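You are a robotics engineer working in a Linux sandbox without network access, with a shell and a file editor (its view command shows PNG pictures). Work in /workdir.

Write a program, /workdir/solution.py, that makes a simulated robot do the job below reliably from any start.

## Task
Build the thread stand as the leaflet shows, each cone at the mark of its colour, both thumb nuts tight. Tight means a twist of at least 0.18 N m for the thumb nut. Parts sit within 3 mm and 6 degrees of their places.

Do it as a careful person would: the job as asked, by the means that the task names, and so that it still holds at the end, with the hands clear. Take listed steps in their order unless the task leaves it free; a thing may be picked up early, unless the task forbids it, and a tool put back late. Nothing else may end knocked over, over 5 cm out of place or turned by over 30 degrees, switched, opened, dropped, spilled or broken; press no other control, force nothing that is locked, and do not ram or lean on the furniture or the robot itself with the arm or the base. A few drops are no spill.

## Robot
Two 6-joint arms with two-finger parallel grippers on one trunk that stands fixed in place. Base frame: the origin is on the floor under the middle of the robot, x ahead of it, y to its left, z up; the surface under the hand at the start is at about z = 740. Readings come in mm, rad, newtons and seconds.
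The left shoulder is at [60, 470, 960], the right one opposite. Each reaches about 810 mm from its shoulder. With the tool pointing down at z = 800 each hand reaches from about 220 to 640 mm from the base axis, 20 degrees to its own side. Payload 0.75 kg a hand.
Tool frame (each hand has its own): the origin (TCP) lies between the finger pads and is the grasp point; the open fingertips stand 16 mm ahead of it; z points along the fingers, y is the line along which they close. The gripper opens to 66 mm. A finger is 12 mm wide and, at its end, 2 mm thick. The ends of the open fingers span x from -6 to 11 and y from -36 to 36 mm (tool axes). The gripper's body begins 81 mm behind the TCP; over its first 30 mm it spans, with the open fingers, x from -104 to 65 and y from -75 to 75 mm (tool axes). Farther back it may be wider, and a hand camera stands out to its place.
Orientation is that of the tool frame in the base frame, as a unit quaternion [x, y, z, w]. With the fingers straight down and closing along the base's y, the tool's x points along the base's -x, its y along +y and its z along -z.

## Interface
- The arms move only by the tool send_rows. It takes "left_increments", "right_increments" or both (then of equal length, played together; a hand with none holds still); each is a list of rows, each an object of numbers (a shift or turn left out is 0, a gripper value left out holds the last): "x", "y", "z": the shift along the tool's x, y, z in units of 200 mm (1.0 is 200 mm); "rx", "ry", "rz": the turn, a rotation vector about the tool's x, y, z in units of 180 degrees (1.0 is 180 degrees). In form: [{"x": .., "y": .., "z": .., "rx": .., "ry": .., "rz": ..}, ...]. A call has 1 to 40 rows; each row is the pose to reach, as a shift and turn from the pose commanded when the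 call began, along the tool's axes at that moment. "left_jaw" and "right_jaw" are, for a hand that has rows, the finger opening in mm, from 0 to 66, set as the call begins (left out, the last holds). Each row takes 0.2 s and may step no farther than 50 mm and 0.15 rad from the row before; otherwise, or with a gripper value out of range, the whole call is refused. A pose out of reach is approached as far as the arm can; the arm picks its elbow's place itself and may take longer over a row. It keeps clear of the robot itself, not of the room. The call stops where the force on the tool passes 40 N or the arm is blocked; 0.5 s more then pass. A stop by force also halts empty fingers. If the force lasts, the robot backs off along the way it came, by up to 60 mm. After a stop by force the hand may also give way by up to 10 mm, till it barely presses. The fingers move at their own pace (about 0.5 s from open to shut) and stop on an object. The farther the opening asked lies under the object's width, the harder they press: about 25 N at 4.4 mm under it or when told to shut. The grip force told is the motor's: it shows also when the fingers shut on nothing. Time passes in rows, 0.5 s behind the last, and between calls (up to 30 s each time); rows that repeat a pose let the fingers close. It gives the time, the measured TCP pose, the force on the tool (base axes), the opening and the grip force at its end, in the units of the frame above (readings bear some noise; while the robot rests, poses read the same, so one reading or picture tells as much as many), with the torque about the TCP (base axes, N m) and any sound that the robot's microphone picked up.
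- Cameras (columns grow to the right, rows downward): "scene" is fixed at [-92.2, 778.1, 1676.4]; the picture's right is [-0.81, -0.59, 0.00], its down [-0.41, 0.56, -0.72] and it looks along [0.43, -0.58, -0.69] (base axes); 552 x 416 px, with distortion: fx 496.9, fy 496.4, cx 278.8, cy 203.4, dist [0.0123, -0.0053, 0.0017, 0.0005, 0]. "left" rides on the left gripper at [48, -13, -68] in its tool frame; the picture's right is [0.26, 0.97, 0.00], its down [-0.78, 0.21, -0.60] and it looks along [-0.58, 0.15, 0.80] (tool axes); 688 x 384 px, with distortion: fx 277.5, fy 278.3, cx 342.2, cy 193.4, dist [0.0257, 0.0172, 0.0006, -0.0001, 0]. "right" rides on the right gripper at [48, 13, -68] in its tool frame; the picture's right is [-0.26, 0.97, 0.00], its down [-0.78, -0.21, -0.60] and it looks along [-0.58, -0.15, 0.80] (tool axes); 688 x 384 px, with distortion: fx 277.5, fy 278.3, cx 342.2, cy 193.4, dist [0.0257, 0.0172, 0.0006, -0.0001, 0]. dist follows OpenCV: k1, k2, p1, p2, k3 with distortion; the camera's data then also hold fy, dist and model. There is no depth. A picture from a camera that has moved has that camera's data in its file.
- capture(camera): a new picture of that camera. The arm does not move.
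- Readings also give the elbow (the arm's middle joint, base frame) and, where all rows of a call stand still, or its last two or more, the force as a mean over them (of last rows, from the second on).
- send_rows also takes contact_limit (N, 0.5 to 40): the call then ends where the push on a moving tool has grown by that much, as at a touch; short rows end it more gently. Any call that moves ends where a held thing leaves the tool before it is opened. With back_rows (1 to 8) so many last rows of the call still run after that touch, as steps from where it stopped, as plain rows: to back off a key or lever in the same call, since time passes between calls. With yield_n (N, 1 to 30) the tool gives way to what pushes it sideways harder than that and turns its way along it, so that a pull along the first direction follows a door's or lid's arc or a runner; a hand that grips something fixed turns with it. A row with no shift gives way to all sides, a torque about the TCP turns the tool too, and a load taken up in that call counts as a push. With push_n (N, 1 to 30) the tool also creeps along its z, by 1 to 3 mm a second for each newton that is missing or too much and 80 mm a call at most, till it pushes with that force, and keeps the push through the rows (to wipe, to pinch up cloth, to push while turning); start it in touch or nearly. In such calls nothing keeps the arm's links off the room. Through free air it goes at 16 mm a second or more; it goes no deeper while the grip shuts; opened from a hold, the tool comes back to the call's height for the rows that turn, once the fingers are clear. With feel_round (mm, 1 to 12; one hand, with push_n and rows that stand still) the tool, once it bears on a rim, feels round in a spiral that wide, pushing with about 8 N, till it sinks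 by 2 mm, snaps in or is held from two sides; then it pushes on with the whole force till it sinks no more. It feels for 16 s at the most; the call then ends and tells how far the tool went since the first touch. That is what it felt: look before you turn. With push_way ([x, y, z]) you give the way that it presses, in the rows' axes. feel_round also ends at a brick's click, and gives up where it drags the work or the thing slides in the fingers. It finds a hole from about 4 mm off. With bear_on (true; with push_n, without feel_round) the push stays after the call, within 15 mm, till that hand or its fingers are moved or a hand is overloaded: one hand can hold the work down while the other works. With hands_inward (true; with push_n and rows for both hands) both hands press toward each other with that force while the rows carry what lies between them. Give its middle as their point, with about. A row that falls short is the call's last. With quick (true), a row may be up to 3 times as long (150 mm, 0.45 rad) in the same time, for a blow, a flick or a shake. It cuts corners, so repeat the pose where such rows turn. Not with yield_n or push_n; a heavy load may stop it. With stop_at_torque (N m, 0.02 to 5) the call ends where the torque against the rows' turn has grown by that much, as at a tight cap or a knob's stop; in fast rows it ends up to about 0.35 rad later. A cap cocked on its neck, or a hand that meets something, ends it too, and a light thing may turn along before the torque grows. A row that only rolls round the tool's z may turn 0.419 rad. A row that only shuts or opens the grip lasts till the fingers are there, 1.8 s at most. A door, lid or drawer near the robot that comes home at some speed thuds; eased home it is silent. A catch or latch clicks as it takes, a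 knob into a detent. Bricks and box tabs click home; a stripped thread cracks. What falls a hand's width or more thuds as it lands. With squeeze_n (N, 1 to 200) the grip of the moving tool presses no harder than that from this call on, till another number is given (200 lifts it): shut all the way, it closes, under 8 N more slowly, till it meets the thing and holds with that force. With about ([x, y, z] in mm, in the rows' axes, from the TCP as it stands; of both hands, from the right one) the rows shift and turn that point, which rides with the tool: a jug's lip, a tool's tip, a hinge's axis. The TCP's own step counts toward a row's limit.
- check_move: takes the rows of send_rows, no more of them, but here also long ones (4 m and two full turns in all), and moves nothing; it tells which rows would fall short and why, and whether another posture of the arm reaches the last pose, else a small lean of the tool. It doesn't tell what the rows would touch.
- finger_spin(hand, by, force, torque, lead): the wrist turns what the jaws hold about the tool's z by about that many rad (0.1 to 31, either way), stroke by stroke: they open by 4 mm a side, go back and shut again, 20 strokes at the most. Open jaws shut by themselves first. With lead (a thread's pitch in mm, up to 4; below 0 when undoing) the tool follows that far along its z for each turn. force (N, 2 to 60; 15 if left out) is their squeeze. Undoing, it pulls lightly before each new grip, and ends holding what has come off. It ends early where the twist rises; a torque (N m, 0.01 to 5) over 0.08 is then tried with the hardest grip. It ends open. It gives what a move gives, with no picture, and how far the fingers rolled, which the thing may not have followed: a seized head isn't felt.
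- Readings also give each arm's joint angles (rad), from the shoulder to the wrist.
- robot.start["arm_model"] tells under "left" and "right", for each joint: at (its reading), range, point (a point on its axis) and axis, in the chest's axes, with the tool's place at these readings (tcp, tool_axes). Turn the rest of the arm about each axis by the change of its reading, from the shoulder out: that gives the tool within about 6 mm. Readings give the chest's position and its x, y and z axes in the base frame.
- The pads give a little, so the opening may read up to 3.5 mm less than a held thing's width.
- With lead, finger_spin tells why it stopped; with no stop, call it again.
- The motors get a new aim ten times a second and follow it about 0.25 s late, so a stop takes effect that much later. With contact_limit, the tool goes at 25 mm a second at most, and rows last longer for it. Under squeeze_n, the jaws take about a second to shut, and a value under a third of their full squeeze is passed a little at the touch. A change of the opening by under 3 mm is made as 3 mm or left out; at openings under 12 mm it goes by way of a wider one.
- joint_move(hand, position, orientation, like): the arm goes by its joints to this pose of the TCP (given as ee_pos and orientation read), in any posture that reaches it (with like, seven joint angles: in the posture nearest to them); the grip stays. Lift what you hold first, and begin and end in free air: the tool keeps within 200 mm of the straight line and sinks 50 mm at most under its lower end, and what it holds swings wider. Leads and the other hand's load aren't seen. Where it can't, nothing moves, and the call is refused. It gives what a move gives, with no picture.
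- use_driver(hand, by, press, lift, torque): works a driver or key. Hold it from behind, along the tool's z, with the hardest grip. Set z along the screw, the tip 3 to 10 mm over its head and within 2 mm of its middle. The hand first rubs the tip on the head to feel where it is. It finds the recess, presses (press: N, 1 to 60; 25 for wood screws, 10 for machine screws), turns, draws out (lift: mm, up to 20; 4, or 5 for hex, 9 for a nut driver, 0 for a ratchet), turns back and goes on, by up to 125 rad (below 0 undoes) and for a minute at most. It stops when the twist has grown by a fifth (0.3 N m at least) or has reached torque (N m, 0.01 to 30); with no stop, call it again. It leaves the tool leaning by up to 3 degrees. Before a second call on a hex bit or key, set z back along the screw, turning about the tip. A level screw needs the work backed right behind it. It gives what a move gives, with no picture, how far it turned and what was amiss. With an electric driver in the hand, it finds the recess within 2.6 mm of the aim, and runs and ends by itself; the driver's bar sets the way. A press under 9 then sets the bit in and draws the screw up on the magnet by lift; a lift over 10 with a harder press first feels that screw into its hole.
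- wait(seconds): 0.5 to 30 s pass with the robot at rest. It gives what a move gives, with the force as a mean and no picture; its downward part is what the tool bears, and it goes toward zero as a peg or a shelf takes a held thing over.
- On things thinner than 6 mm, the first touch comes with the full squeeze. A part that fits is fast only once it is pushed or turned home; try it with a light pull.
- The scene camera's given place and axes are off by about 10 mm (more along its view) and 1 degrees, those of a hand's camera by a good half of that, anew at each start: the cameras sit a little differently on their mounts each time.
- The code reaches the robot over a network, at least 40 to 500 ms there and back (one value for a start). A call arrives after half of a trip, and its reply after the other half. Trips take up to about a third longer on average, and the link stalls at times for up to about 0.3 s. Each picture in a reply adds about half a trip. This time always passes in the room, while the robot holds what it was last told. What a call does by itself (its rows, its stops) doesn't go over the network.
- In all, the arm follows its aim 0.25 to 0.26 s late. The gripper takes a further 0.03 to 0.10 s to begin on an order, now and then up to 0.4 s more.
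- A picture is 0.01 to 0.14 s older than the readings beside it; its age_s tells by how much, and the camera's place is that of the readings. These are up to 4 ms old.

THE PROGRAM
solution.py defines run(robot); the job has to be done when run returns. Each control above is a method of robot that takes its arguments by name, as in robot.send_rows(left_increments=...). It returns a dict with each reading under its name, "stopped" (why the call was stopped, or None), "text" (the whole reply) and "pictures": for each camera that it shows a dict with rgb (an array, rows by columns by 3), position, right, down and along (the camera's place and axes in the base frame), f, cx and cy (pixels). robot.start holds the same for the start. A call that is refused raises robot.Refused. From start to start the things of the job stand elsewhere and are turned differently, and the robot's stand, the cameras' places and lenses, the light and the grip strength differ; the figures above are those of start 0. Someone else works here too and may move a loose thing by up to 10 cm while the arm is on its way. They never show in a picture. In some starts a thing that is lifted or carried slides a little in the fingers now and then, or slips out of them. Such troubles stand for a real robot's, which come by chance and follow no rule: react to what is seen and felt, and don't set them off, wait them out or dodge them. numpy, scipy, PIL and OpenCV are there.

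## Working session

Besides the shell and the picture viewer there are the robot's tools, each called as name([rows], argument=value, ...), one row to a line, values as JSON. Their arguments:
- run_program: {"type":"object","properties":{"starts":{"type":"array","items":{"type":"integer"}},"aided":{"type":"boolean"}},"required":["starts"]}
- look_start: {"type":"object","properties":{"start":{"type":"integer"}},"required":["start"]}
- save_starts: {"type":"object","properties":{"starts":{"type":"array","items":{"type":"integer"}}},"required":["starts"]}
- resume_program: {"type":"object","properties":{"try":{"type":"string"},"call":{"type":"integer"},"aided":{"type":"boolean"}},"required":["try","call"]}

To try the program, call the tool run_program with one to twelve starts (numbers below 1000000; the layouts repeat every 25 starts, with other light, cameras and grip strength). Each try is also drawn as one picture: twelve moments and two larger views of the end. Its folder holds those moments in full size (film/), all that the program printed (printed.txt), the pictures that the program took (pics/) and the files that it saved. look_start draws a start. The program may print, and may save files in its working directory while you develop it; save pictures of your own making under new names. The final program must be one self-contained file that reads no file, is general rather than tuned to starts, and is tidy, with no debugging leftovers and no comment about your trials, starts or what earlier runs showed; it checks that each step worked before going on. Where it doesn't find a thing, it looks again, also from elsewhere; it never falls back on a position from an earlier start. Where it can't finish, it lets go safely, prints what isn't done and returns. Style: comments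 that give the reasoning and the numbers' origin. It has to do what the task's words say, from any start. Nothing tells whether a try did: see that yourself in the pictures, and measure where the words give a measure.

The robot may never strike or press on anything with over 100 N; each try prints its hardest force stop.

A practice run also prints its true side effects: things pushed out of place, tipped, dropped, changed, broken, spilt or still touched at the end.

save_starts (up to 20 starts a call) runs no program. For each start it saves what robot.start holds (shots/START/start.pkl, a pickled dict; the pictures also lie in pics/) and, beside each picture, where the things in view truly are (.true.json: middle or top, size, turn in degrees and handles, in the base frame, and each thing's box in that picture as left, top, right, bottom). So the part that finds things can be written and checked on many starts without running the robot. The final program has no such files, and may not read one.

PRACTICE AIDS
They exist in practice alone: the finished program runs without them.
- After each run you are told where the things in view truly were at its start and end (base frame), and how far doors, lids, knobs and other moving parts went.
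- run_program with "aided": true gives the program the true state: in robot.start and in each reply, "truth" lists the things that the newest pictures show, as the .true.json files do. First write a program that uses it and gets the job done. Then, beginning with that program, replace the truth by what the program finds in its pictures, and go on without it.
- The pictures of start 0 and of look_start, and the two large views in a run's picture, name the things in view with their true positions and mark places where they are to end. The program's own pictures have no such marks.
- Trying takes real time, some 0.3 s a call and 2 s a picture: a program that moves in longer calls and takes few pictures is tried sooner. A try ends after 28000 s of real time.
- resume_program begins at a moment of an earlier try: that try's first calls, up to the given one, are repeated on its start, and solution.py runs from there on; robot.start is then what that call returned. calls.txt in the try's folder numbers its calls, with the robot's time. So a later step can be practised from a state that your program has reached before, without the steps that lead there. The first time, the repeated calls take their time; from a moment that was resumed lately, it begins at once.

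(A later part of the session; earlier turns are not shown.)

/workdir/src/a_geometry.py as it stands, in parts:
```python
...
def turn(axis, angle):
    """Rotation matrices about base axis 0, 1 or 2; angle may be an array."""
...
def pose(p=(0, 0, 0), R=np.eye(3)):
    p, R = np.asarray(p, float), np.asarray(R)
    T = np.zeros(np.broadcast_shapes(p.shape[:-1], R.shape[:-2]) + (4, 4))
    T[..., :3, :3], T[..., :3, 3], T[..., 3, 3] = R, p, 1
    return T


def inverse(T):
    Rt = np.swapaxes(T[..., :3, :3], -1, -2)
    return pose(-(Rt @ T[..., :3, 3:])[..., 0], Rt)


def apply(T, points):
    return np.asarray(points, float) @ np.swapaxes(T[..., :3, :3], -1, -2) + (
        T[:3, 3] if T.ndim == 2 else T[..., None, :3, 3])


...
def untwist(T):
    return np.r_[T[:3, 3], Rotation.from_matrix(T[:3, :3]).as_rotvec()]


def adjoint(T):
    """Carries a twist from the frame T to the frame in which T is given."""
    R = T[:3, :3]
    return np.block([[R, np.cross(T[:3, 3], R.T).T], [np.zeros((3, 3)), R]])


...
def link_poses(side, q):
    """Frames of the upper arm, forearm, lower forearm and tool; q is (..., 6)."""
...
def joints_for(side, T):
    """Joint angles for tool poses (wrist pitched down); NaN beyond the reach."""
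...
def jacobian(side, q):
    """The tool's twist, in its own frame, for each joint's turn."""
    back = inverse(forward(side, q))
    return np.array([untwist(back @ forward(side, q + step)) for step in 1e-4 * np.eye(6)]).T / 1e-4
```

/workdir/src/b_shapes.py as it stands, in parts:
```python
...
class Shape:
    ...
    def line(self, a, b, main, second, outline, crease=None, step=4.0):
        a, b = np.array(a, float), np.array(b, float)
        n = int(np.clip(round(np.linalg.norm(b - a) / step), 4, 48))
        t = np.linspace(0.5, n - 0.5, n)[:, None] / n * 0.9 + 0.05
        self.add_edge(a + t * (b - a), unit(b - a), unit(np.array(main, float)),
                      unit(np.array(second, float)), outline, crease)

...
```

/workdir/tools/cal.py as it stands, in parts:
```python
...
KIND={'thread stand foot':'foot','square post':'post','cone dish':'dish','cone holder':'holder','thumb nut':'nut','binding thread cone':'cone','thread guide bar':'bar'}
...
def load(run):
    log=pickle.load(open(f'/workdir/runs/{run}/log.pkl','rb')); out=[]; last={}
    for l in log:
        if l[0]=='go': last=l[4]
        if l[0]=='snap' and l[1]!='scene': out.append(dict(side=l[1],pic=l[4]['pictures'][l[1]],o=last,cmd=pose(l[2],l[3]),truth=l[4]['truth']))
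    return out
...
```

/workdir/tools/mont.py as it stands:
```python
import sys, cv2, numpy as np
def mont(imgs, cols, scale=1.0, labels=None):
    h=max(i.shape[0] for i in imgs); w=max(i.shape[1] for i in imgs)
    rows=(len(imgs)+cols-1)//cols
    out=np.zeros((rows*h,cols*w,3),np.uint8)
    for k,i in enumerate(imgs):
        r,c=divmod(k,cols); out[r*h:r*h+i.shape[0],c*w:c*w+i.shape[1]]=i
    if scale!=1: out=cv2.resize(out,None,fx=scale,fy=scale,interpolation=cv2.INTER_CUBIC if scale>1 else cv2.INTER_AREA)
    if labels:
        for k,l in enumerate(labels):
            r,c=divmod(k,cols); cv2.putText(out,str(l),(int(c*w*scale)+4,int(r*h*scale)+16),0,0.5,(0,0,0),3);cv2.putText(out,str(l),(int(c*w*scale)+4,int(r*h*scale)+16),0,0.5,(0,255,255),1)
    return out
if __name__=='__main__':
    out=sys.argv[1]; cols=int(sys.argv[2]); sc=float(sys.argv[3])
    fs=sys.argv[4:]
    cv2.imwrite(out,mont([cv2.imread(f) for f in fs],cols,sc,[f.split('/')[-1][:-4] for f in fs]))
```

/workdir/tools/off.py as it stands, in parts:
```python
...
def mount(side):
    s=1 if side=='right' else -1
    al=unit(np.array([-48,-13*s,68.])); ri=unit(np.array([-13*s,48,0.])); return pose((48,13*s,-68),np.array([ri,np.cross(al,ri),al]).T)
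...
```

```bash
cd /workdir && cat > tools/ident.py <<'EOF'
exec(open('/workdir/tools/off.py').read())
from scipy.optimize import least_squares
import os
if not os.path.exists('/workdir/v/id.pkl'):
    out=[]
    for r in ['005_start0','005_start2','005_start5','005_start8','004_start0']:
        ss,_=pickle.load(open(f'/workdir/v/{r}b.pkl','rb'))
        for s in ss:
            if 'cov' in s:
                s.pop('pic'); s.pop('truth'); s['o']={k:v for k,v in s['o'].items() if k!='truth'}; s['run']=r; out.append(s)
    pickle.dump(out,open('/workdir/v/id.pkl','wb'))
S=pickle.load(open('/workdir/v/id.pkl','rb'))
for s in S:
    s['q']=joints_for(s['side'],s['read']); s['qt']=joints_for(s['side'],s['true']); s['qc']=joints_for(s['side'],s['cmd'])
if __name__=='__main__':
  for r in ['005_start0','004_start0','005_start2']:
    for side in('left','right'):
        print(r,side)
        for s in S:
            if s['run']==r and s['side']==side:
                J=np.linalg.inv(jacobian(side,s['q']))@adjoint(s['M'])
                print('q',s['q'],'true-read',((s['qt']-s['q'])*1000).round(0),'sd',(np.sqrt(np.diag(J@s['cov']@J.T))*1000).round(0),'read-cmd',((s['q']-s['qc'])*1000).round(0))
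EOF
python3 tools/ident.py
```

```text
005_start0 left
q [-0.79  0.07  1.54  0.02  1.54 -0.79] true-read [-24. -12.  17.  25. -48. -60.] sd [1. 1. 2. 1. 1. 1.] read-cmd [ -8.  -9.  29.  22. -15.  -7.]
q [-1.01  0.51  1.06  0.09  1.54 -0.97] true-read [-21.  -7.  15.  26. -50. -57.] sd [1. 2. 3. 1. 2. 1.] read-cmd [ -3.  -1.  29.  23. -13.  -1.]
q [-0.96  0.27  1.54  0.12  1.24 -0.62] true-read [-22.  -6.  10.  26. -45. -59.] sd [1. 1. 2. 1. 2. 1.] read-cmd [-11.  39.   4.  28.   1. -12.]
q [-1.09  0.29  1.3   0.16  1.46 -0.9 ] true-read [-23.  -2.   6.  27. -43. -59.] sd [1. 2. 3. 1. 2. 1.] read-cmd [-8.  0. 24. 27. -6. -5.]
q [-0.78  0.11  1.93  0.03  0.84 -0.01] true-read [-26.  -8.  12.  31. -46. -65.] sd [1. 1. 1. 1. 1. 1.] read-cmd [ -7.  29.   6.  32.  -6. -18.]
q [-1.05  0.34  1.42  0.18  1.29 -0.97] true-read [-23.  -3.   7.  28. -44. -59.] sd [1. 1. 2. 1. 2. 1.] read-cmd [-5. -4. 27. 26. -9. -9.]
q [-0.71  0.3   1.75 -0.08  0.9   0.41] true-read [-26. -10.  16.  31. -50. -64.] sd [1. 1. 1. 1. 1. 2.] read-cmd [-4. 17.  6. 21. -8. -7.]
q [-0.75  0.09  2.06 -0.09  0.61  0.25] true-read [-30.  -9.  11.  42. -45. -78.] sd [1. 0. 1. 2. 2. 3.] read-cmd [ -0.  27.   9.  32. -13. -12.]
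q [-0.53  0.36  1.61 -0.29  1.04  1.21] true-read [-24. -13.  20.  27. -50. -59.] sd [1. 1. 1. 1. 1. 1.] read-cmd [ -2.  -7.  21.  12. -13.  -2.]
q [-1.27  0.3   1.76  0.58  1.18 -1.82] true-read [-22.   1.  -1.  23. -34. -55.] sd [1. 1. 1. 1. 1. 1.] read-cmd [ -4.   6.  18.  26.   6. -13.]
q [-1.22  0.2   1.98  0.63  0.88 -1.5 ] true-read [-25.   1.   1.  26. -34. -60.] sd [1. 1. 1. 1. 1. 2.] read-cmd [ -8.  41.   1.  29.  14. -19.]
q [-0.65  0.17  1.67 -0.17  1.08  0.71] true-read [-26. -11.  16.  29. -48. -63.] sd [1. 1. 2. 1. 2. 2.] read-cmd [ -5.  -8.  23.  17. -16.  -6.]
q [-0.78 -0.72  2.36  0.09  1.05 -0.17] true-read [-53. -11.   6.  47. -33. -94.] sd [3. 2. 2. 3. 2. 4.] read-cmd [-12.   9.   4.  26. -11. -10.]
q [-0.78 -0.72  2.44  0.1   0.97 -0.17] true-read [-54. -11.   5.  49. -32. -98.] sd [3. 2. 2. 3. 2. 4.] read-cmd [-12.  -2.   1.  26.   0. -12.]
q [-0.79 -0.72  2.38  0.1   1.05 -0.18] true-read [-56. -12.   8.  50. -33. -99.] sd [3. 1. 2. 2. 2. 4.] read-cmd [-20.   8.  17.  32.  -7. -22.]
q [-0.91  0.77  0.81  0.02  1.55  0.07] true-read [-19.  -7.  15.  23. -48. -55.] sd [1. 1. 3. 1. 2. 1.] read-cmd [ -6.  -2.  28.  26. -18.  -8.]
005_start0 right
q [ 1.01  0.6   0.71 -0.01  1.83  1.  ] true-read [ 13.  -9.  23. -24. -36. -17.] sd [1. 3. 7. 1. 4. 1.] read-cmd [  1.  10. -20. -15.  10. -10.]
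q [ 0.45  0.13  1.94  0.35  0.87 -1.05] true-read [ 16.  -0.   3. -25. -12. -18.] sd [1. 1. 1. 1. 1. 1.] read-cmd [ 2. 14. -6.  3. -1. -6.]
q [ 0.68  0.32  1.44  0.    1.36 -0.41] true-read [ 15.   1.   4. -21. -16. -18.] sd [1. 1. 2. 1. 2. 1.] read-cmd [ -5. -10.   7.   2.  -9. -14.]
q [ 0.79  0.36  1.57  0.01  1.04 -0.07] true-read [ 14.   1.   4. -20. -19. -22.] sd [1. 1. 1. 1. 1. 1.] read-cmd [ -3.  -6. -16.  -5.   9.  -9.]
q [ 1.14 -0.01  2.   -0.4   0.88  0.98] true-read [ 17.   3.   4. -28. -24. -15.] sd [1. 1. 2. 2. 2. 3.] read-cmd [ -6.  16.  -3. -10.  -9.  -8.]
q [ 1.15  0.    2.05 -0.43  0.81  1.03] true-read [ 16.   2.   4. -29. -23. -15.] sd [1. 1. 2. 2. 2. 2.] read-cmd [ -4. -10.  -6. -15.   4.  -1.]
q [ 1.15 -0.01  2.02 -0.41  0.88  1.  ] true-read [ 16.   2.   4. -28. -24. -15.] sd [1. 1. 2. 2. 2. 2.] read-cmd [ -1.  19.  10. -20.  -5.   8.]
q [ 0.88  0.34  1.34 -0.01  1.32  0.04] true-read [ 14.   2.   2. -21. -19. -19.] sd [1. 1. 2. 1. 2. 1.] read-cmd [  2.  -9.   9. -10. -12.   1.]
q [ 0.2  -0.48  2.21  0.37  1.12 -0.94] true-read [ 22.  -2.   4. -27. -13. -12.] sd [2. 2. 2. 1. 2. 2.] read-cmd [ -3.   5.  -3.  13.  -8. -15.]
q [ 0.69 -0.63  2.32  0.17  0.91 -0.34] true-read [ 22.   0.   2. -25. -16. -14.] sd [3. 1. 2. 3. 2. 4.] read-cmd [  2.   2.   1.  -3. -11.  -9.]
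q [ 0.93  0.21  1.66 -0.04  0.96  0.11] true-read [ 15.   3.   1. -21. -19. -21.] sd [1. 1. 2. 1. 2. 1.] read-cmd [ -4. -15.  15.  -5. -12.  -5.]
q [ 0.66  0.47  1.39  0.03  1.26 -0.9 ] true-read [ 17.   3.   1. -24. -11. -16.] sd [0. 1. 2. 1. 1. 1.] read-cmd [ -1. -10.   7.   8.  -8.  -8.]
q [ 1.15  0.32  1.7  -0.41  0.9   1.08] true-read [ 13.   2.   4. -28. -25. -18.] sd [1. 1. 2. 2. 2. 2.] read-cmd [ -2.   6.   5. -17.   0.  -1.]
q [ 1.04  0.57  0.82 -0.08  1.73  1.07] true-read [ 14.  -8.  21. -25. -35. -16.] sd [1. 3. 5. 1. 3. 1.] read-cmd [  4.   1.  -9. -19.   7. -16.]
q [ 0.39  0.14  1.58  0.28  1.3  -1.17] true-read [ 18.  -1.   4. -27. -12. -15.] sd [1. 1. 2. 1. 2. 1.] read-cmd [ 1. 20. -9.  5. -7. -5.]
q [ 0.39  0.14  1.65  0.29  1.23 -1.2 ] true-read [ 18.  -1.   4. -27. -12. -15.] sd [1. 1. 2. 1. 2. 1.] read-cmd [ 0.  5. -7.  5.  1. -6.]
q [ 0.39  0.14  1.59  0.29  1.3  -1.18] true-read [ 18.  -1.   3. -27. -11. -15.] sd [1. 1. 2. 1. 2. 1.] read-cmd [  0.  20.   5.  10.  -7. -12.]
q [ 1.05  0.39  1.59 -0.28  0.93  0.84] true-read [ 13.   2.   5. -25. -26. -19.] sd [1. 1. 2. 2. 2. 2.] read-cmd [ -0.  -8.   7. -19.  -2.   1.]
004_start0 left
q [-0.07 -0.34  2.13  0.01  1.35  0.  ] true-read [-25. -32.  30.  27. -47. -63.] sd [2. 1. 3. 1. 4. 2.] read-cmd [ 3.  6.  2. 12. -5.  1.]
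q [-0.07 -0.3   2.27  0.01  1.15 -0.01] true-read [-25. -31.  37.  29. -58. -64.] sd [1. 1. 1. 1. 2. 2.] read-cmd [ -1. -17.   1.  13.  -7.  -6.]
q [-0.1  -0.64  2.48  0.02  1.12 -0.01] true-read [-27. -11.  35.  32. -74. -65.] sd [3. 2. 1. 2. 3. 4.] read-cmd [ -9.   4.   1.  18. -14. -14.]
q [-0.27  0.03  1.68  0.02  1.25 -0.  ] true-read [-22. -29.  38.  28. -56. -60.] sd [1. 1. 2. 1. 2. 1.] read-cmd [ -3. -13.  20.  15. -14.  -5.]
q [-0.39  0.08  1.59  0.02  1.13 -0.01] true-read [-24. -17.  21.  31. -45. -61.] sd [1. 1. 2. 1. 2. 1.] read-cmd [ -3. -13.  20.  19.  -6.  -6.]
q [-0.43  0.25  1.42  0.03  1.05 -0.01] true-read [-22. -15.  21.  31. -47. -58.] sd [0. 1. 2. 1. 1. 1.] read-cmd [ -5.  -9.  19.  26.  -3. -11.]
q [-0.53  0.02  1.7   0.02  1.1  -0.01] true-read [-25. -13.  16.  30. -44. -61.] sd [1. 1. 2. 1. 2. 1.] read-cmd [ -9.  21.  24.  23. -17.  -9.]
q [-0.68  0.26  1.44  0.03  1.45 -0.68] true-read [-21.  -7.  12.  24. -45. -57.] sd [1. 1. 2. 1. 2. 1.] read-cmd [-6. -7. 22. 26. -9. -7.]
q [-0.97  0.41  1.22  0.03  1.52 -0.97] true-read [-20.  -3.   7.  23. -44. -55.] sd [1. 2. 3. 1. 2. 1.] read-cmd [ -2.  -6.  27.  26. -10.   0.]
q [-0.97  0.47  0.79  0.03  1.89 -0.96] true-read [-20.  -5.  11.  23. -47. -56.] sd [2. 2. 4. 1. 2. 1.] read-cmd [ -8. -12.  45.  27. -23.   3.]
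004_start0 right
q [ 0.56  0.5   1.38  0.    1.25 -0.  ] true-read [ 11.   1.   2. -19. -15. -24.] sd [2. 2. 3. 2. 3. 3.] read-cmd [-4. -7.  4.  0. -5. -4.]
q [ 0.56  0.6   1.44  0.    1.08 -0.  ] true-read [ 12.   3.   0. -20. -13. -22.] sd [1. 1. 2. 2. 2. 3.] read-cmd [ -3.  -5. -19.   0.   9.  -5.]
q [ 0.56  0.67  1.47  0.    0.99 -0.01] true-read [ 13.   2.  -1. -20. -11. -23.] sd [1. 1. 1. 2. 2. 2.] read-cmd [ -4.  -7. -15.   0.   6.  -5.]
q [ 0.56  0.54  1.37 -0.    1.26 -0.01] true-read [ 12.   1.   3. -19. -16. -23.] sd [2. 1. 3. 2. 3. 3.] read-cmd [-4. 33. -4. -0.  0. -6.]
q [ 0.77  0.62  1.18 -0.    1.33 -0.01] true-read [ 13.   2.   3. -19. -18. -20.] sd [0. 1. 2. 1. 2. 1.] read-cmd [ -4. -10.   7.  -3. -12.  -6.]
q [ 0.77  0.67  1.24 -0.    1.21 -0.01] true-read [ 12.   2.   1. -19. -17. -22.] sd [0. 1. 2. 1. 2. 1.] read-cmd [-3. -8. -8. -3. -3. -6.]
q [ 0.77  0.71  1.3  -0.01  1.12  0.76] true-read [ 12.  -0.   7. -22. -25. -21.] sd [0. 1. 2. 1. 2. 1.] read-cmd [ -1.  -3. -19. -11.  14.  -8.]
q [ 0.92  0.54  1.65 -0.53  0.77  1.26] true-read [ 12.  -3.  11. -29. -28. -18.] sd [1. 1. 2. 2. 2. 2.] read-cmd [ -4.  29.  -9. -17.   8.   1.]
q [ 0.77  0.62  1.17 -0.01  1.33 -0.  ] true-read [ 13.   2.   3. -20. -18. -19.] sd [0. 1. 2. 1. 2. 1.] read-cmd [ 1. -7.  0. -7. -6. -4.]
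q [ 0.86  0.77  0.9  -0.01  1.37 -0.  ] true-read [ 12.   3.   1. -19. -16. -21.] sd [0. 1. 3. 1. 2. 1.] read-cmd [-2. -4. -1. -7. -3. -4.]
q [ 0.86  0.56  1.45 -0.01  0.72 -0.  ] true-read [ 12.   2.   3. -16. -19. -29.] sd [1. 1. 1. 1. 2. 2.] read-cmd [ -3.  35. -14.  -7.   5.  -3.]
q [ 0.74  0.57  1.36 -0.    0.69 -0.01] true-read [ 15.  -3.  15. -26. -32. -21.] sd [1. 2. 6. 4. 6. 3.] read-cmd [-1. -8.  7. -2.  2. -7.]
q [ 0.73  0.79  1.2  -0.    0.63 -0.01] true-read [ 10.  -2.  17. -12. -39. -30.] sd [2. 3. 7. 6. 9. 6.] read-cmd [-1. -7.  5. -4.  3. -8.]
q [ 0.73  0.86  1.2  -0.    0.55 -0.  ] true-read [  8.  -2.  15.   4. -39. -46.] sd [1. 2. 5. 6. 6. 6.] read-cmd [ -2. -14.  -9.  -1.   2.  -2.]
q [ 0.8   0.9   1.14 -0.01  0.4   0.  ] true-read [ 10.   1.   5.  -0. -23. -48.] sd [1. 0. 1. 5. 2. 5.] read-cmd [ -5.  -7.   5. -12.   2.   2.]
q [ 0.8   0.92  1.17 -0.02  0.27  0.01] true-read [ 10.   2.   5.  11. -24. -60.] sd [1. 1. 1. 6. 1. 6.] read-cmd [ -4.  -7. -11. -23.  10.  14.]
q [ 0.74  0.61  1.35 -0.    0.67 -0.01] true-read [ 12.  -1.  14. -16. -35. -28.] sd [1. 3. 7. 4. 8. 4.] read-cmd [ -1.  29.   1.  -2. -17.  -8.]
q [ 0.98  0.38  1.63 -0.02  1.15  0.98] true-read [ 13.  -0.   7. -23. -27. -19.] sd [1. 1. 2. 1. 2. 1.] read-cmd [ -2.  27. -11. -19.  -0.  -3.]
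q [ 0.98  0.5   1.71 -0.02  0.92  0.99] true-read [ 13.   0.   6. -22. -26. -21.] sd [1. 1. 1. 1. 1. 1.] read-cmd [ -5.  -9.  -7. -19.   5.  -0.]
q [ 1.07  0.69  1.37 -0.02  1.07  1.07] true-read [ 12.  -1.  10. -25. -31. -21.] sd [0. 1. 2. 1. 2. 1.] read-cmd [ -4.  -4.   0. -19.   1.  -3.]
q [ 1.14  0.66  1.46 -0.41  0.95  1.35] true-read [ 13.   0.   5. -27. -24. -17.] sd [0. 1. 2. 1. 2. 1.] read-cmd [ -6.  34. -12. -12.  11.  -8.]
q [ 1.07  0.59  1.23 -0.02  1.35  1.07] true-read [ 13.  -1.   9. -24. -29. -19.] sd [0. 2. 2. 1. 2. 1.] read-cmd [  2.  34.  -0. -15.  -1.  -4.]
q [ 0.85  0.05  1.73 -0.01  1.36  0.  ] true-read [ 13.   4.  -1. -18. -15. -20.] sd [2. 1. 3. 1. 3. 2.] read-cmd [  3.  21. -10.  -8. -10.   4.]
q [ 0.85  0.05  1.73 -0.01  1.37 -0.01] true-read [ 14.   3.   0. -19. -16. -19.] sd [1. 1. 3. 1. 3. 2.] read-cmd [ 2. 21. -9. -7. -9. -6.]
q [ 0.84  0.04  1.73 -0.01  1.37 -0.01] true-read [ 14.   5.  -2. -19. -15. -19.] sd [1. 2. 4. 1. 3. 2.] read-cmd [ 0. 20. -8. -7. -9. -7.]
q [ 0.84  0.04  1.73 -0.01  1.37 -0.01] true-read [ 15.   9.  -6. -20. -12. -18.] sd [2. 6. 9. 2. 7. 3.] read-cmd [-1. 19. -8. -6. -7. -9.]
005_start2 left
q [-0.72 -0.01  1.63  0.02  1.53 -0.71] true-read [ 27.  16. -21. -19.  43.  12.] sd [1. 1. 2. 1. 2. 1.] read-cmd [-10.  -2.  15.  21.  -3.  -5.]
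q [ 0.23 -0.05  1.89 -0.57  1.39  1.83] true-read [  4.  28. -37. -16.  54. -15.] sd [1. 1. 2. 1. 1. 2.] read-cmd [ -7. -20.  23.   3. -16.   1.]
q [-0.65  0.24  1.7  -0.25  0.96  0.83] true-read [ 19.  22. -34. -22.  60.   5.] sd [1. 1. 2. 1. 2. 2.] read-cmd [ -8. -10.  22.  18. -10.  -4.]
q [-1.1   0.33  1.62  0.3   0.99 -0.93] true-read [ 24.   8. -14. -20.  37.  11.] sd [1. 1. 2. 1. 2. 2.] read-cmd [ -6.   6.  17.  27.  -9. -12.]
q [-1.33  0.48  1.14  0.37  1.51 -1.46] true-read [ 22.   1.  -5. -14.  35.   5.] sd [1. 2. 3. 1. 2. 1.] read-cmd [-8. 20. -6. 23. 13.  2.]
q [-1.33  0.49  1.19  0.38  1.45 -1.49] true-read [ 22.  -0.  -3. -13.  35.   4.] sd [1. 1. 2. 1. 1. 1.] read-cmd [ -9.  21. -24.  22.  22.   2.]
q [-1.33  0.49  1.14  0.38  1.51 -1.47] true-read [ 23.   1.  -5. -14.  35.   5.] sd [1. 1. 2. 1. 1. 1.] read-cmd [-12.  28.  -3.  26.  12.  -8.]
q [-0.7   0.25  1.69  0.06  1.2  -1.11] true-read [ 24.  16. -27. -19.  47.  11.] sd [1. 1. 1. 1. 1. 1.] read-cmd [-20.  20. -11.  32.   8. -22.]
q [-1.13  0.01  1.89  0.31  1.03 -0.89] true-read [ 29.   6. -11. -23.  35.  16.] sd [1. 1. 2. 1. 1. 2.] read-cmd [ -8.  40.  -8.  30.   7. -18.]
q [-0.67  0.43  1.32 -0.14  1.28  0.92] true-read [ 17.  25. -44. -20.  66.   0.] sd [1. 1. 2. 1. 2. 2.] read-cmd [-10.   2.   8.  18.  -6.  -5.]
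q [-0.81 -0.7   2.33  0.15  1.12 -0.31] true-read [ 54.  18. -14. -40.  28.  43.] sd [3. 1. 2. 2. 2. 4.] read-cmd [-25.  22.  -4.  34. -14. -22.]
q [-0.8  -0.7   2.41  0.15  1.04 -0.32] true-read [ 56.  19. -14. -42.  26.  48.] sd [3. 1. 2. 2. 2. 4.] read-cmd [-23.  12.   2.  33. -11. -18.]
q [-0.81 -0.7   2.35  0.15  1.11 -0.31] true-read [ 56.  18. -12. -40.  25.  45.] sd [3. 1. 2. 2. 2. 3.] read-cmd [-25.  16.  23.  36. -20. -25.]
q [-1.02  0.    1.77  0.29  1.36 -1.52] true-read [ 29.   6. -12. -16.  35.  13.] sd [1. 1. 2. 1. 1. 2.] read-cmd [-8.  5. 19. 31. -7. -6.]
q [-1.09 -0.09  2.15  0.44  0.86 -1.06] true-read [ 34.   7. -12. -24.  31.  21.] sd [1. 1. 2. 2. 1. 2.] read-cmd [ -8.  33.  -1.  36.   5. -24.]
q [-0.78  0.46  1.4   0.01  1.24  0.27] true-read [ 18.  22. -39. -19.  60.   3.] sd [1. 1. 1. 1. 1. 1.] read-cmd [ -9.   4.  15.  24. -16.  -5.]
q [-0.5   0.16  1.91 -0.37  0.85  1.04] true-read [ 18.  22. -32. -21.  59.   4.] sd [1. 1. 1. 1. 1. 2.] read-cmd [ -9.  28.  -2.  21. -10.  -7.]
q [-0.68  0.33  1.42 -0.04  1.32  0.7 ] true-read [ 18.  25. -40. -20.  60.   2.] sd [1. 1. 2. 1. 2. 2.] read-cmd [ -8.   1.  12.  14. -14.  -2.]
005_start2 right
q [ 0.86  0.28  1.36 -0.01  1.43  0.16] true-read [ 17.  -3.   9. -34. -26.  18.] sd [1. 1. 3. 1. 2. 2.] read-cmd [ -1. -19.  27.  -2. -14.  -5.]
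q [ 0.81 -0.61  2.44 -0.03  0.75  0.05] true-read [ 24.  -0.   5. -40. -23.  27.] sd [3. 1. 2. 3. 2. 5.] read-cmd [ 12.   7.  -8. -11.  -1.  14.]
q [ 1.25 -0.07  1.91 -0.38  1.06  1.01] true-read [ 16.  -1.   6. -35. -25.  19.] sd [1. 1. 2. 2. 2. 2.] read-cmd [  5.  -9.   4. -16.  -1.   2.]
q [ 1.31  0.22  1.84 -0.62  0.88  1.37] true-read [ 15.   0.   3. -37. -23.  19.] sd [1. 1. 2. 2. 2. 2.] read-cmd [  2. -17.   8.  -6.  14.  -4.]
q [ 1.01  0.64  0.78 -0.04  1.69  1.06] true-read [ 14.  -8.  16. -34. -30.  16.] sd [1. 3. 6. 1. 4. 1.] read-cmd [  4.  -6.  -2. -11.   2.  -3.]
q [ 0.98  0.67  1.   -0.06  1.38  0.57] true-read [ 14.  -2.   4. -31. -22.  15.] sd [1. 2. 3. 2. 3. 1.] read-cmd [  4. -12. -16. -10.  12.   6.]
q [ 1.4   0.39  1.63 -0.62  1.24  1.84] true-read [ 15.  -2.   4. -35. -23.  17.] sd [1. 1. 2. 1. 1. 1.] read-cmd [  4.  30.  -4. -14.   1.  10.]
q [ 0.88  0.28  1.5   0.01  1.15 -0.04] true-read [ 17.  -3.   9. -34. -26.  17.] sd [1. 1. 2. 1. 2. 1.] read-cmd [  4. -10.   3.  -3.  -6.   2.]
q [ 0.88  0.3   1.55  0.01  1.08 -0.04] true-read [ 17.  -2.   7. -33. -24.  17.] sd [1. 1. 1. 1. 1. 1.] read-cmd [  4. -17.  -3.  -3.  -3.   3.]
q [ 0.88  0.3   1.5   0.01  1.15 -0.04] true-read [ 17.  -2.   7. -33. -25.  17.] sd [1. 1. 2. 1. 2. 1.] read-cmd [  4.   5.  12.  -3. -10.   4.]
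q [ 1.18  0.36  1.49 -0.31  1.03  0.9 ] true-read [ 15.  -2.   6. -35. -24.  18.] sd [1. 1. 2. 1. 2. 1.] read-cmd [  3. -13.  12. -15.  -3.   3.]
q [ 0.4   0.21  1.56  0.35  1.25 -1.31] true-read [ 19.  -7.  13. -35. -24.  18.] sd [1. 1. 2. 1. 2. 1.] read-cmd [ -1. -24.  26.  14. -12. -11.]
q [ 0.37  0.03  2.04  0.55  0.87 -1.28] true-read [ 21.  -5.   9. -37. -23.  21.] sd [1. 1. 1. 1. 2. 2.] read-cmd [ -5.  17.  -2.  15.   2. -25.]
q [ 1.11  0.04  1.68 -0.2   1.19  0.73] true-read [ 16.  -3.   8. -35. -26.  19.] sd [1. 1. 3. 1. 2. 2.] read-cmd [  4. -15.  11. -12.  -7.   4.]
q [ 1.11  0.06  1.72 -0.21  1.12  0.75] true-read [ 16.  -2.   8. -35. -26.  19.] sd [1. 1. 3. 1. 2. 2.] read-cmd [  5. -12.  -8. -13.   1.   6.]
q [ 1.11  0.06  1.67 -0.21  1.19  0.74] true-read [ 17.  -3.   8. -36. -26.  20.] sd [1. 1. 3. 1. 2. 2.] read-cmd [  8.   4.   5. -17.  -8.  14.]
q [ 0.99  0.4   1.22 -0.06  1.42  0.5 ] true-read [ 16.  -4.  10. -34. -27.  18.] sd [1. 2. 4. 1. 3. 2.] read-cmd [ 14.  -9.   8. -12. -12.   9.]
```

```bash
cd /workdir && cat > tools/ident2.py <<'EOF'
exec(open('/workdir/tools/ident.py').read().split("if __name__")[0])
def feats(s):
    side,q=s['side'],s['q']; L=link_poses(side,q); T=L[3]; J=jacobian(side,q); I=inverse(T)
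    F={}
    F['joint']=(J,.03)
    A=adjoint(I@pose(SHOULDER[side]))
    F['base_t']=(A[:,:3],4.); F['base_r']=(A[:,3:5],.01)
    F['tool_t']=(np.eye(6)[:,:3],4.); F['tool_r']=(np.eye(6)[:,3:5],.02)
    # gravity torque
    masses=[(0.8,apply(L[0],[30,0,200.])),(0.6,apply(L[1],[0,0,150.])),(0.2,apply(L[2],[0,0,-50.])),(0.9,apply(L[3],[0,0,-110.]))]
    tau=np.zeros(6)
    for k,(m,p) in enumerate(masses):
        w=adjoint(inverse(pose(p))@T)@J
        n=[2,3,4,6][k]; tau[:n]+=-m*9.81*w[2,:n]/1000
    s['tau']=tau
    F['grav']=((J*tau)[:,1:5],.01)
    F['sin']=(np.c_[J*np.sin(q),J*np.cos(q)],.015)
    F['sin2']=(np.c_[J*np.sin(2*q),J*np.cos(2*q)],.005)
    F['lin']=(J*(q-np.array([0,0,1.5,0,1.2,0])),.015)
    F['fric']=(J*(q-s['qc']),.2)
    F['back']=(J*np.sign(q-s['qc']),.003)
    F['link_t']=(np.c_[adjoint(I@L[0])[:,:3],adjoint(I@L[1])[:,:3],adjoint(I@L[2])[:,:3]],2.)
    F['link_r']=(np.c_[adjoint(I@L[0])[:,3:],adjoint(I@L[1])[:,3:],adjoint(I@L[2])[:,3:]],.01)
    return F
for s in S: s['F']=feats(s); s['e']=untwist(inverse(s['read'])@s['true']); A=adjoint(s['M']); s['C']=A@s['cov']@A.T+np.diag([.1]*3+[.0003]*3)**2
groups={}
for s in S: groups.setdefault((s['run'].split('start')[1],s['side']),[]).append(s)
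def test(names,show=False):
    tot=0;N=0;res=[]
    for g,ss in groups.items():
        X=np.vstack([np.hstack([s['F'][n][0]*s['F'][n][1] for n in names]) for s in ss]); y=np.concatenate([s['e'] for s in ss])
        W=np.zeros((len(y),len(y)))
        for i,s in enumerate(ss): W[6*i:6*i+6,6*i:6*i+6]=np.linalg.inv(np.linalg.cholesky(s['C']))
        Xw,yw=W@X,W@y; H=Xw.T@Xw+np.eye(X.shape[1]); x=np.linalg.solve(H,Xw.T@yw); r=yw-Xw@x
        tot+=r@r+x@x+np.linalg.slogdet(H)[1]; N+=len(y); res.append((y-X@x).reshape(-1,6))
        if show:
            sd=np.sqrt(np.diag(np.linalg.inv(H))); k=0; print(g,'chi2/n %.2f'%(r@r/len(y)))
            for n in names:
                m=ss[0]['F'][n][0].shape[1]; sc=ss[0]['F'][n][1]*(1000 if ss[0]['F'][n][1]<1 else 1); print('   ',n,(x[k:k+m]*sc).round(1),'+-',(sd[k:k+m]*sc).round(1)); k+=m
    res=np.vstack(res); return tot,N,np.sqrt((res**2).mean(0))*[1,1,1,57,57,57]
if __name__=='__main__':
    cur=['joint']; print(cur,test(cur))
    while len(cur)<8:
        r=sorted((test(cur+[n])[0],n) for n in S[0]['F'] if n not in cur); print([(n,round(t)) for t,n in r]); cur.append(r[0][1]); print(cur,test(cur))
EOF
python3 tools/ident2.py
```

```text
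['joint'] (np.float64(37255.69811964238), 1068, array([1.2 , 1.67, 1.24, 0.3 , 0.22, 0.1 ]))
[('base_t', 19461), ('tool_t', 21179), ('link_t', 22322), ('tool_r', 23259), ('sin2', 23763), ('sin', 23828), ('lin', 26623), ('base_r', 30553), ('grav', 31442), ('link_r', 31686), ('fric', 33782), ('back', 34906)]
['joint', 'base_t'] (np.float64(19460.53004618359), 1068, array([0.68, 0.98, 0.9 , 0.25, 0.17, 0.06]))
[('tool_r', 7487), ('tool_t', 10010), ('link_t', 12256), ('sin2', 13410), ('sin', 13545), ('base_r', 15062), ('grav', 15488), ('lin', 15619), ('link_r', 15741), ('fric', 17711), ('back', 18398)]
['joint', 'base_t', 'tool_r'] (np.float64(7486.6142398453585), 1068, array([0.6 , 0.76, 0.7 , 0.11, 0.14, 0.05]))
[('tool_t', 4338), ('sin2', 5338), ('sin', 5444), ('base_r', 5883), ('link_t', 5906), ('lin', 6017), ('grav', 6218), ('link_r', 6980), ('fric', 6991), ('back', 7119)]
['joint', 'base_t', 'tool_r', 'tool_t'] (np.float64(4337.997563611283), 1068, array([0.46, 0.34, 0.67, 0.07, 0.14, 0.04]))
[('base_r', 3371), ('sin2', 3876), ('link_t', 3927), ('sin', 3928), ('grav', 4038), ('lin', 4087), ('link_r', 4272), ('fric', 4284), ('back', 4367)]
['joint', 'base_t', 'tool_r', 'tool_t', 'base_r'] (np.float64(3370.900732422727), 1068, array([0.38, 0.25, 0.63, 0.06, 0.12, 0.04]))
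[('sin2', 3228), ('grav', 3237), ('sin', 3258), ('lin', 3329), ('link_r', 3360), ('link_t', 3371), ('fric', 3463), ('back', 3533)]
['joint', 'base_t', 'tool_r', 'tool_t', 'base_r', 'sin2'] (np.float64(3227.9550879958256), 1068, array([0.41, 0.24, 0.58, 0.06, 0.11, 0.04]))
[('link_t', 3241), ('grav', 3257), ('lin', 3267), ('sin', 3292), ('link_r', 3303), ('fric', 3373), ('back', 3427)]
['joint', 'base_t', 'tool_r', 'tool_t', 'base_r', 'sin2', 'link_t'] (np.float64(3240.5080416750316), 1068, array([0.41, 0.22, 0.56, 0.06, 0.1 , 0.04]))
[('grav', 3271), ('lin', 3311), ('link_r', 3331), ('sin', 3334), ('fric', 3389), ('back', 3450)]
['joint', 'base_t', 'tool_r', 'tool_t', 'base_r', 'sin2', 'link_t', 'grav'] (np.float64(3270.6889792737247), 1068, array([0.41, 0.21, 0.55, 0.05, 0.1 , 0.04]))
```

```bash
cd /workdir && cat > /tmp/t.py <<'EOF'
exec(open('/workdir/tools/ident2.py').read().split("if __name__=='__main__':\n    cur")[0])
print(test(['joint', 'base_t', 'tool_r', 'tool_t', 'base_r','grav'],True))
for k,ss in groups.items(): print(k,untwist(inverse(mount(k[1]))@ss[0]['M'])*[1,1,1,1000,1000,1000], 'tool frame', untwist(ss[0]['M']@inverse(mount(k[1])))*[1,1,1,1000,1000,1000])
EOF
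python3 /tmp/t.py
```

```text
('0', 'left') chi2/n 6.50
    joint [ -7.3  -9.4   9.2  23.7 -43.9 -42. ] +- [0.3 1.  1.  0.2 0.5 0.3]
    base_t [-6.9 -3.4 -0.1] +- [0.1 0.1 0.4]
    tool_r [ 1.9 -0.4] +- [0.2 0.3]
    tool_t [-1.1 -0.   1. ] +- [0.1 0.1 0.3]
    base_r [ 0.8 -0.6] +- [0.5 0.5]
    grav [ 0.4 -0.5  2.6  1.6] +- [0.  0.3 1.3 1.1]
('0', 'right') chi2/n 1.34
    joint [  8.7  -2.3   5.  -26.3 -14.5 -23. ] +- [0.2 1.1 1.  0.1 0.3 0.2]
    base_t [-2.6  2.1 -1.8] +- [0.1 0.1 0.3]
    tool_r [-9.9 -0.6] +- [0.2 0.2]
    tool_t [-0.9  0.2 -0.8] +- [0.1 0.1 0.2]
    base_r [-3.7 -0.8] +- [0.6 0.6]
    grav [ 0.1 -0.8 -2.1 -4.5] +- [0.  0.2 1.  0.7]
('2', 'left') chi2/n 1.25
    joint [  5.7   0.1  -4.2 -15.3  47.1  -9.5] +- [0.4 1.3 1.6 0.2 0.5 0.5]
    base_t [ 7.5  0.9 -3.4] +- [0.2 0.2 0.5]
    tool_r [4.6 0.5] +- [0.3 0.4]
    tool_t [-1.5  0.1 -2.2] +- [0.1 0.1 0.4]
    base_r [-2.8 -1. ] +- [0.7 0.7]
    grav [ 0.2 -0.2 -1.5 -5.2] +- [0.1 0.4 1.3 1.3]
('2', 'right') chi2/n 0.57
    joint [ 11.7  -7.2   1.6 -35.8 -19.3  12.8] +- [0.7 2.  2.2 0.2 0.7 0.6]
    base_t [-2.8  1.  -0.4] +- [0.4 0.4 0.6]
    tool_r [-2.9 -1.8] +- [0.4 0.6]
    tool_t [-1.1  0.2  0.9] +- [0.2 0.1 0.5]
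    base_r [-2.8  3.5] +- [1.6 1.3]
    grav [-0.   0.6  2.4  0.5] +- [0.1 0.6 2.1 1.6]
('5', 'left') chi2/n 0.70
    joint [ 0.9  3.5  1.6 -3.1 10.9  5.9] +- [0.6 2.1 1.7 0.3 0.7 0.6]
    base_t [ 1.3 -1.3 -0.8] +- [0.3 0.2 0.6]
    tool_r [-1.6  1.2] +- [0.3 0.4]
    tool_t [-1.1 -0.2  0.1] +- [0.1 0.1 0.5]
    base_r [ 0.1 -7.4] +- [1.1 1.1]
    grav [ 0.2 -0.3 -0.5 -0.2] +- [0.1 0.4 2.2 1.7]
('5', 'right') chi2/n 0.78
    joint [  8.6  -0.8  -8.5 -25.  -32.4  -3.2] +- [0.7 2.4 3.5 0.2 0.6 0.7]
    base_t [-8.6  1.8 -1.6] +- [0.4 0.4 0.7]
    tool_r [-1.9 -4.8] +- [0.4 0.7]
    tool_t [-1.3  0.5  0.2] +- [0.2 0.1 0.6]
    base_r [-4.2  0.8] +- [1.6 1.4]
    grav [ 0.2  0.3  1.  -0. ] +- [0.1 0.8 2.1 2.3]
('8', 'left') chi2/n 0.97
    joint [-17.8   0.2   8.4  59.8 -23.6  12.7] +- [0.6 2.7 1.8 0.4 0.8 0.6]
    base_t [-5.2 -5.3 -1.6] +- [0.3 0.3 0.6]
    tool_r [5.8 0.7] +- [0.4 0.5]
    tool_t [-1.  -0.  -1.1] +- [0.1 0.1 0.4]
    base_r [ 5.3 -5.3] +- [2.1 1.4]
    grav [ 0.2 -1.7  2.4 -4. ] +- [0.1 0.4 2.3 1.4]
('8', 'right') chi2/n 0.43
    joint [ -9.3  -3.4  -9.9  21.4 -18.1   9. ] +- [0.8 2.  2.3 0.3 0.6 0.8]
    base_t [-6.5  0.7 -2.6] +- [0.4 0.3 0.5]
    tool_r [9.7 2.3] +- [0.4 0.5]
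    tool_t [-2.8 -2.   5.3] +- [0.1 0.1 0.4]
    base_r [3.  6.6] +- [1.2 1.3]
    grav [-0.  -0.2 -1.7 -0.9] +- [0.1 0.5 1.7 1.8]
(np.float64(3236.597798832939), 1068, array([0.36, 0.25, 0.6 , 0.06, 0.1 , 0.04]))
('0', 'left') [-4.67  0.15  1.26  0.7  -3.27  6.57] tool frame [-2.08 -4.56  0.96 -1.01  1.    7.23]
('0', 'right') [-1.31 -3.21 -1.72  3.63  1.94  3.44] tool frame [ 4.02 -0.1   0.68 -4.42  2.57  1.63]
('2', 'left') [-5.12 -4.42 -3.54  4.99 -4.65  8.1 ] tool frame [ 4.35 -6.89 -0.    0.31  5.08  9.28]
('2', 'right') [-2.02 -4.16  0.09  3.29 -2.83 -9.64] tool frame [ 4.   -1.26  2.69  6.83  5.26 -6.11]
('5', 'left') [ 3.85 -2.61 -8.21  1.67  6.89  6.39] tool frame [ 7.98  2.43 -5.   -8.57  4.05  1.09]
('5', 'right') [-4.27 -3.58 -1.47  0.7  -5.43 -8.97] tool frame [ 4.91 -3.57  0.97  9.16  3.21 -4.03]
('8', 'left') [-1.63  2.32 -1.21  0.   -1.56  5.87] tool frame [-1.58 -1.39 -2.35 -2.13  0.58  5.66]
('8', 'right') [-1.85  2.2   6.05 -0.05 -3.28  4.43] tool frame [-4.61 -3.45  3.58  0.05 -0.04  5.51]
```

```bash
cd /workdir && cat > /tmp/t.py <<'EOF'
exec(open('/workdir/tools/ident2.py').read().split("if __name__=='__main__':\n    cur")[0])
for g,ss in groups.items():
    side=g[1]; X=[];Y=[];G=[]
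    for s in ss:
        o=s['o']; T=s['read']; w=np.r_[T[:3,:3].T@np.array(o[side+'_wrist_force'])/1000,T[:3,:3].T@np.array(o[side+'_wrist_torque'])]
        X.append(jacobian(side,s['q']).T@w); Y.append((s['q']-s['qc'])*1000); G.append(s['tau'])
    X,Y,G=map(np.array,(X,Y,G)); print(g,len(X))
    for j in range(6):
        A=np.c_[X[:,j],np.ones(len(X))]
        if j in(1,2,4): A=np.c_[A,G[:,j]]
        x=np.linalg.lstsq(A,Y[:,j],rcond=None)[0]; print('  ',j,x,'sdY %.1f res %.1f'%(Y[:,j].std(),(Y[:,j]-A@x).std()),'tau range',X[:,j].min().round(2),X[:,j].max().round(2))
EOF
python3 /tmp/t.py
```

```text
('0', 'left') 26
   0 [ 5.96 -6.77] sdY 4.5 res 4.3 tau range -0.46 0.59
   1 [-12.24   3.02   0.61] sdY 15.8 res 15.3 tau range -0.5 0.98
   2 [ 9.05 22.64 -2.36] sdY 11.5 res 5.8 tau range -1.32 1.77
   3 [-37.1  25. ] sdY 5.8 res 4.7 tau range -0.19 0.18
   4 [ -4.79  -5.99 -11.64] sdY 7.6 res 7.0 tau range -0.9 1.3
   5 [20.26 -8.34] sdY 5.9 res 5.9 tau range -0.03 0.03
('0', 'right') 44
   0 [ 1.75 -1.57] sdY 2.6 res 2.5 tau range -0.46 0.32
   1 [ 6.46 17.9  -1.74] sdY 15.6 res 14.6 tau range -3.01 1.04
   2 [  4.37 -50.78  12.05] sdY 8.6 res 6.3 tau range -1.97 1.75
   3 [16.38 -7.04] sdY 8.7 res 8.5 tau range -0.22 0.25
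   4 [ 0.48 -1.61  1.32] sdY 7.5 res 7.5 tau range -0.99 1.17
   5 [26.21 -4.95] sdY 5.5 res 5.4 tau range -0.06 0.18
('2', 'left') 18
   0 [  0.52 -11.8 ] sdY 6.3 res 6.3 tau range -0.7 0.63
   1 [-9.63 14.96 -0.21] sdY 15.1 res 14.7 tau range -0.47 0.89
   2 [ 8.24 16.27 -3.46] sdY 13.2 res 10.1 tau range -1.35 1.44
   3 [-6.53 24.86] sdY 8.3 res 8.3 tau range -0.27 0.25
   4 [ -8.22   3.49 -59.15] sdY 11.7 res 9.9 tau range -0.79 0.88
   5 [ 68.94 -10.14] sdY 9.0 res 8.8 tau range -0.05 0.04
('2', 'right') 17
   0 [0.26 4.15] sdY 4.3 res 4.3 tau range -0.72 0.49
   1 [ 2.65  7.11 -2.06] sdY 13.8 res 13.3 tau range -1.62 1.06
   2 [ 6.95 26.   -6.36] sdY 11.1 res 7.8 tau range -1.35 1.94
   3 [ 7.72 -7.16] sdY 9.2 res 9.2 tau range -0.14 0.15
   4 [-4.65  0.26 -9.53] sdY 7.5 res 6.8 tau range -0.97 1.42
   5 [157.75   1.2 ] sdY 9.2 res 8.5 tau range -0.04 0.04
('5', 'left') 18
   0 [-3.97 -5.56] sdY 4.3 res 4.1 tau range -0.71 0.45
   1 [ 1.63 39.48 -3.79] sdY 13.0 res 11.7 tau range -0.35 1.0
   2 [  6.37 -25.29   8.86] sdY 8.1 res 4.0 tau range -1.21 1.51
   3 [-6.97 25.42] sdY 6.1 res 6.1 tau range -0.18 0.18
   4 [-4.35 -8.31 12.7 ] sdY 6.0 res 5.3 tau range -0.71 1.0
   5 [28.03 -5.67] sdY 7.8 res 7.8 tau range -0.05 0.03
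('5', 'right') 15
   0 [-3.44 -1.01] sdY 2.7 res 2.5 tau range -0.78 0.23
   1 [-7.66 15.93 -2.58] sdY 14.1 res 13.0 tau range -0.54 0.9
   2 [  4.87 -45.94  13.14] sdY 7.9 res 5.5 tau range -1.37 1.8
   3 [-10.67  -5.41] sdY 12.8 res 12.7 tau range -0.31 0.25
   4 [ -1.16  -1.81 -33.48] sdY 4.2 res 3.4 tau range -0.93 1.35
   5 [-163.01   -2.7 ] sdY 8.4 res 7.5 tau range -0.04 0.06
('8', 'left') 20
   0 [-1.09  3.91] sdY 3.7 res 3.7 tau range -0.44 0.77
   1 [ 7.84  5.05 -1.85] sdY 14.7 res 13.9 tau range -1.07 0.96
   2 [5.4  6.32 0.2 ] sdY 8.2 res 5.4 tau range -1.28 1.81
   3 [-11.85  -0.28] sdY 6.7 res 6.6 tau range -0.19 0.16
   4 [ -1.7   -3.97 -13.59] sdY 6.4 res 6.2 tau range -0.92 1.1
   5 [40.82 10.5 ] sdY 6.1 res 6.1 tau range -0.03 0.04
('8', 'right') 20
   0 [0.33 0.09] sdY 4.1 res 4.1 tau range -0.48 0.53
   1 [  3.83 -11.29   1.58] sdY 14.3 res 13.6 tau range -0.58 1.07
   2 [  2.84  91.1  -22.78] sdY 11.4 res 10.6 tau range -1.42 1.82
   3 [ 4.88 -4.13] sdY 9.0 res 9.0 tau range -0.21 0.31
   4 [-0.19 -3.06 33.47] sdY 10.4 res 10.0 tau range -0.96 1.53
   5 [205.55  -4.08] sdY 7.0 res 6.1 tau range -0.05 0.02
```

```bash
cd /workdir && cat > tools/layouts.py <<'EOF'
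exec(open('/workdir/tools/cal.py').read().split("if __name__")[0])
def layout(st):
    tr={}
    for c in ['scene','left','right']:
        for x in json.load(open(f'/workdir/shots/{st}/pics/000_{c}.true.json'))['things']: tr[tuple(x['centre'])]=x
    return list(tr.values())
if __name__=='__main__':
    ims=[]
    for st in range(20):
        im=np.full((330,520,3),255,np.uint8); P=lambda x,y:(int((720-y)*.45),int((860-x)*.45))
        for sd in SHOULDER.values():
            for r in (598,692): cv2.circle(im,P(*sd[:2]),int(r*.45),(220,220,220),1)
        for t in layout(st):
            k=KIND.get(t['name'],'other'); x,y=t['centre'][:2]; col={'other':(0,0,255),'cone':(0,160,0),'dish':(200,100,0),'holder':(0,0,0),'nut':(200,0,200)}.get(k,(90,90,90))
            if k in('dish','holder','nut','cone'): cv2.circle(im,P(x,y),int(t['size'][0]/2*.45),col,1,cv2.LINE_AA)
            else:
                R=turn(2,t['yaw']*DEG)[:2,:2]; c=np.array([(1,1),(1,-1),(-1,-1),(-1,1)])*np.array(t['size'][:2])/2@R.T+(x,y); cv2.polylines(im,[np.array([P(*p) for p in c])],True,col,1,cv2.LINE_AA)
        cv2.line(im,P(245,700),P(245,-400),(0,100,200),1); ims.append(im)
        n={}
        for t in layout(st): n[KIND.get(t['name'],'o')]=n.get(KIND.get(t['name'],'o'),0)+1
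        print(st,n,[(KIND[t['name']],round(min(np.hypot(t['centre'][0]-60,abs(t['centre'][1])-470),999))) for t in layout(st) if t['name'] in KIND and np.hypot(t['centre'][0]-60,abs(t['centre'][1])-470)>620])
    cv2.imwrite('/workdir/v/a.png',mont(ims,4,1,[str(i) for i in range(20)]))
EOF
python3 tools/layouts.py
```

```text
0 {'foot': 1, 'post': 2, 'dish': 3, 'holder': 3, 'cone': 3, 'bar': 1, 'nut': 2, 'o': 1} [('holder', 645), ('holder', 657), ('dish', 649), ('nut', 681), ('nut', 631)]
1 {'foot': 1, 'post': 2, 'dish': 3, 'holder': 3, 'cone': 3, 'bar': 1, 'nut': 2, 'o': 1} [('dish', 669), ('holder', 664), ('nut', 671)]
2 {'foot': 1, 'post': 2, 'dish': 3, 'holder': 3, 'cone': 3, 'bar': 1, 'nut': 2, 'o': 1} [('holder', 637), ('dish', 694), ('holder', 669), ('nut', 641), ('nut', 651)]
3 {'foot': 1, 'post': 2, 'dish': 3, 'holder': 3, 'cone': 3, 'bar': 1, 'nut': 2, 'o': 1} [('dish', 681), ('nut', 658), ('nut', 659)]
4 {'foot': 1, 'post': 2, 'dish': 3, 'holder': 3, 'cone': 3, 'bar': 1, 'nut': 2, 'o': 1} [('holder', 622), ('dish', 636), ('holder', 704), ('nut', 624)]
5 {'foot': 1, 'post': 2, 'dish': 3, 'holder': 3, 'cone': 3, 'bar': 1, 'nut': 2, 'o': 1} [('cone', 629), ('holder', 642), ('nut', 655), ('nut', 699)]
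6 {'foot': 1, 'post': 2, 'dish': 3, 'holder': 3, 'cone': 3, 'bar': 1, 'nut': 2, 'o': 1} [('holder', 682), ('dish', 637), ('holder', 653), ('nut', 669)]
7 {'foot': 1, 'post': 2, 'dish': 3, 'holder': 3, 'cone': 3, 'bar': 1, 'nut': 2, 'o': 1} [('holder', 648), ('dish', 665), ('nut', 638), ('nut', 683)]
8 {'foot': 1, 'post': 2, 'dish': 3, 'holder': 3, 'cone': 3, 'bar': 1, 'nut': 2, 'o': 1} [('holder', 643), ('dish', 673), ('holder', 677), ('nut', 640)]
9 {'foot': 1, 'post': 2, 'dish': 3, 'holder': 3, 'cone': 3, 'bar': 1, 'nut': 2, 'o': 1} [('holder', 652), ('holder', 692), ('holder', 667), ('nut', 624)]
10 {'foot': 1, 'post': 2, 'dish': 3, 'holder': 3, 'cone': 3, 'bar': 1, 'nut': 2, 'o': 1} [('holder', 674), ('dish', 668), ('holder', 643), ('nut', 655), ('nut', 627)]
11 {'foot': 1, 'post': 2, 'dish': 3, 'holder': 3, 'cone': 3, 'bar': 1, 'nut': 2, 'o': 1} [('holder', 635), ('holder', 630), ('dish', 640), ('holder', 717), ('nut', 669)]
12 {'foot': 1, 'post': 2, 'dish': 3, 'holder': 3, 'cone': 3, 'bar': 1, 'nut': 2, 'o': 1} [('holder', 642), ('dish', 699), ('holder', 638), ('nut', 665), ('nut', 627)]
13 {'foot': 1, 'post': 2, 'dish': 3, 'holder': 3, 'cone': 3, 'bar': 1, 'nut': 2, 'o': 1} [('holder', 654), ('dish', 696), ('nut', 693), ('nut', 641)]
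14 {'foot': 1, 'post': 2, 'dish': 3, 'holder': 3, 'cone': 3, 'bar': 1, 'nut': 2, 'o': 1} [('holder', 676), ('nut', 653), ('nut', 623)]
15 {'foot': 1, 'post': 2, 'dish': 3, 'holder': 3, 'cone': 3, 'bar': 1, 'nut': 2, 'o': 1} [('nut', 627), ('nut', 643)]
16 {'foot': 1, 'post': 2, 'dish': 3, 'holder': 3, 'cone': 3, 'bar': 1, 'nut': 2, 'o': 1} [('holder', 669), ('holder', 673), ('dish', 696), ('nut', 707), ('nut', 630)]
17 {'foot': 1, 'post': 2, 'dish': 3, 'holder': 3, 'cone': 3, 'bar': 1, 'nut': 2, 'o': 1} [('holder', 657), ('dish', 625), ('holder', 647), ('nut', 663), ('nut', 654)]
18 {'foot': 1, 'post': 2, 'dish': 3, 'holder': 3, 'cone': 3, 'bar': 1, 'nut': 2, 'o': 1} [('holder', 628), ('dish', 667), ('holder', 629), ('nut', 657), ('nut', 696)]
19 {'foot': 1, 'post': 2, 'dish': 3, 'holder': 3, 'cone': 3, 'bar': 1, 'nut': 2, 'o': 1} [('holder', 622), ('cone', 648), ('holder', 658), ('holder', 676), ('nut', 651), ('nut', 621)]
```

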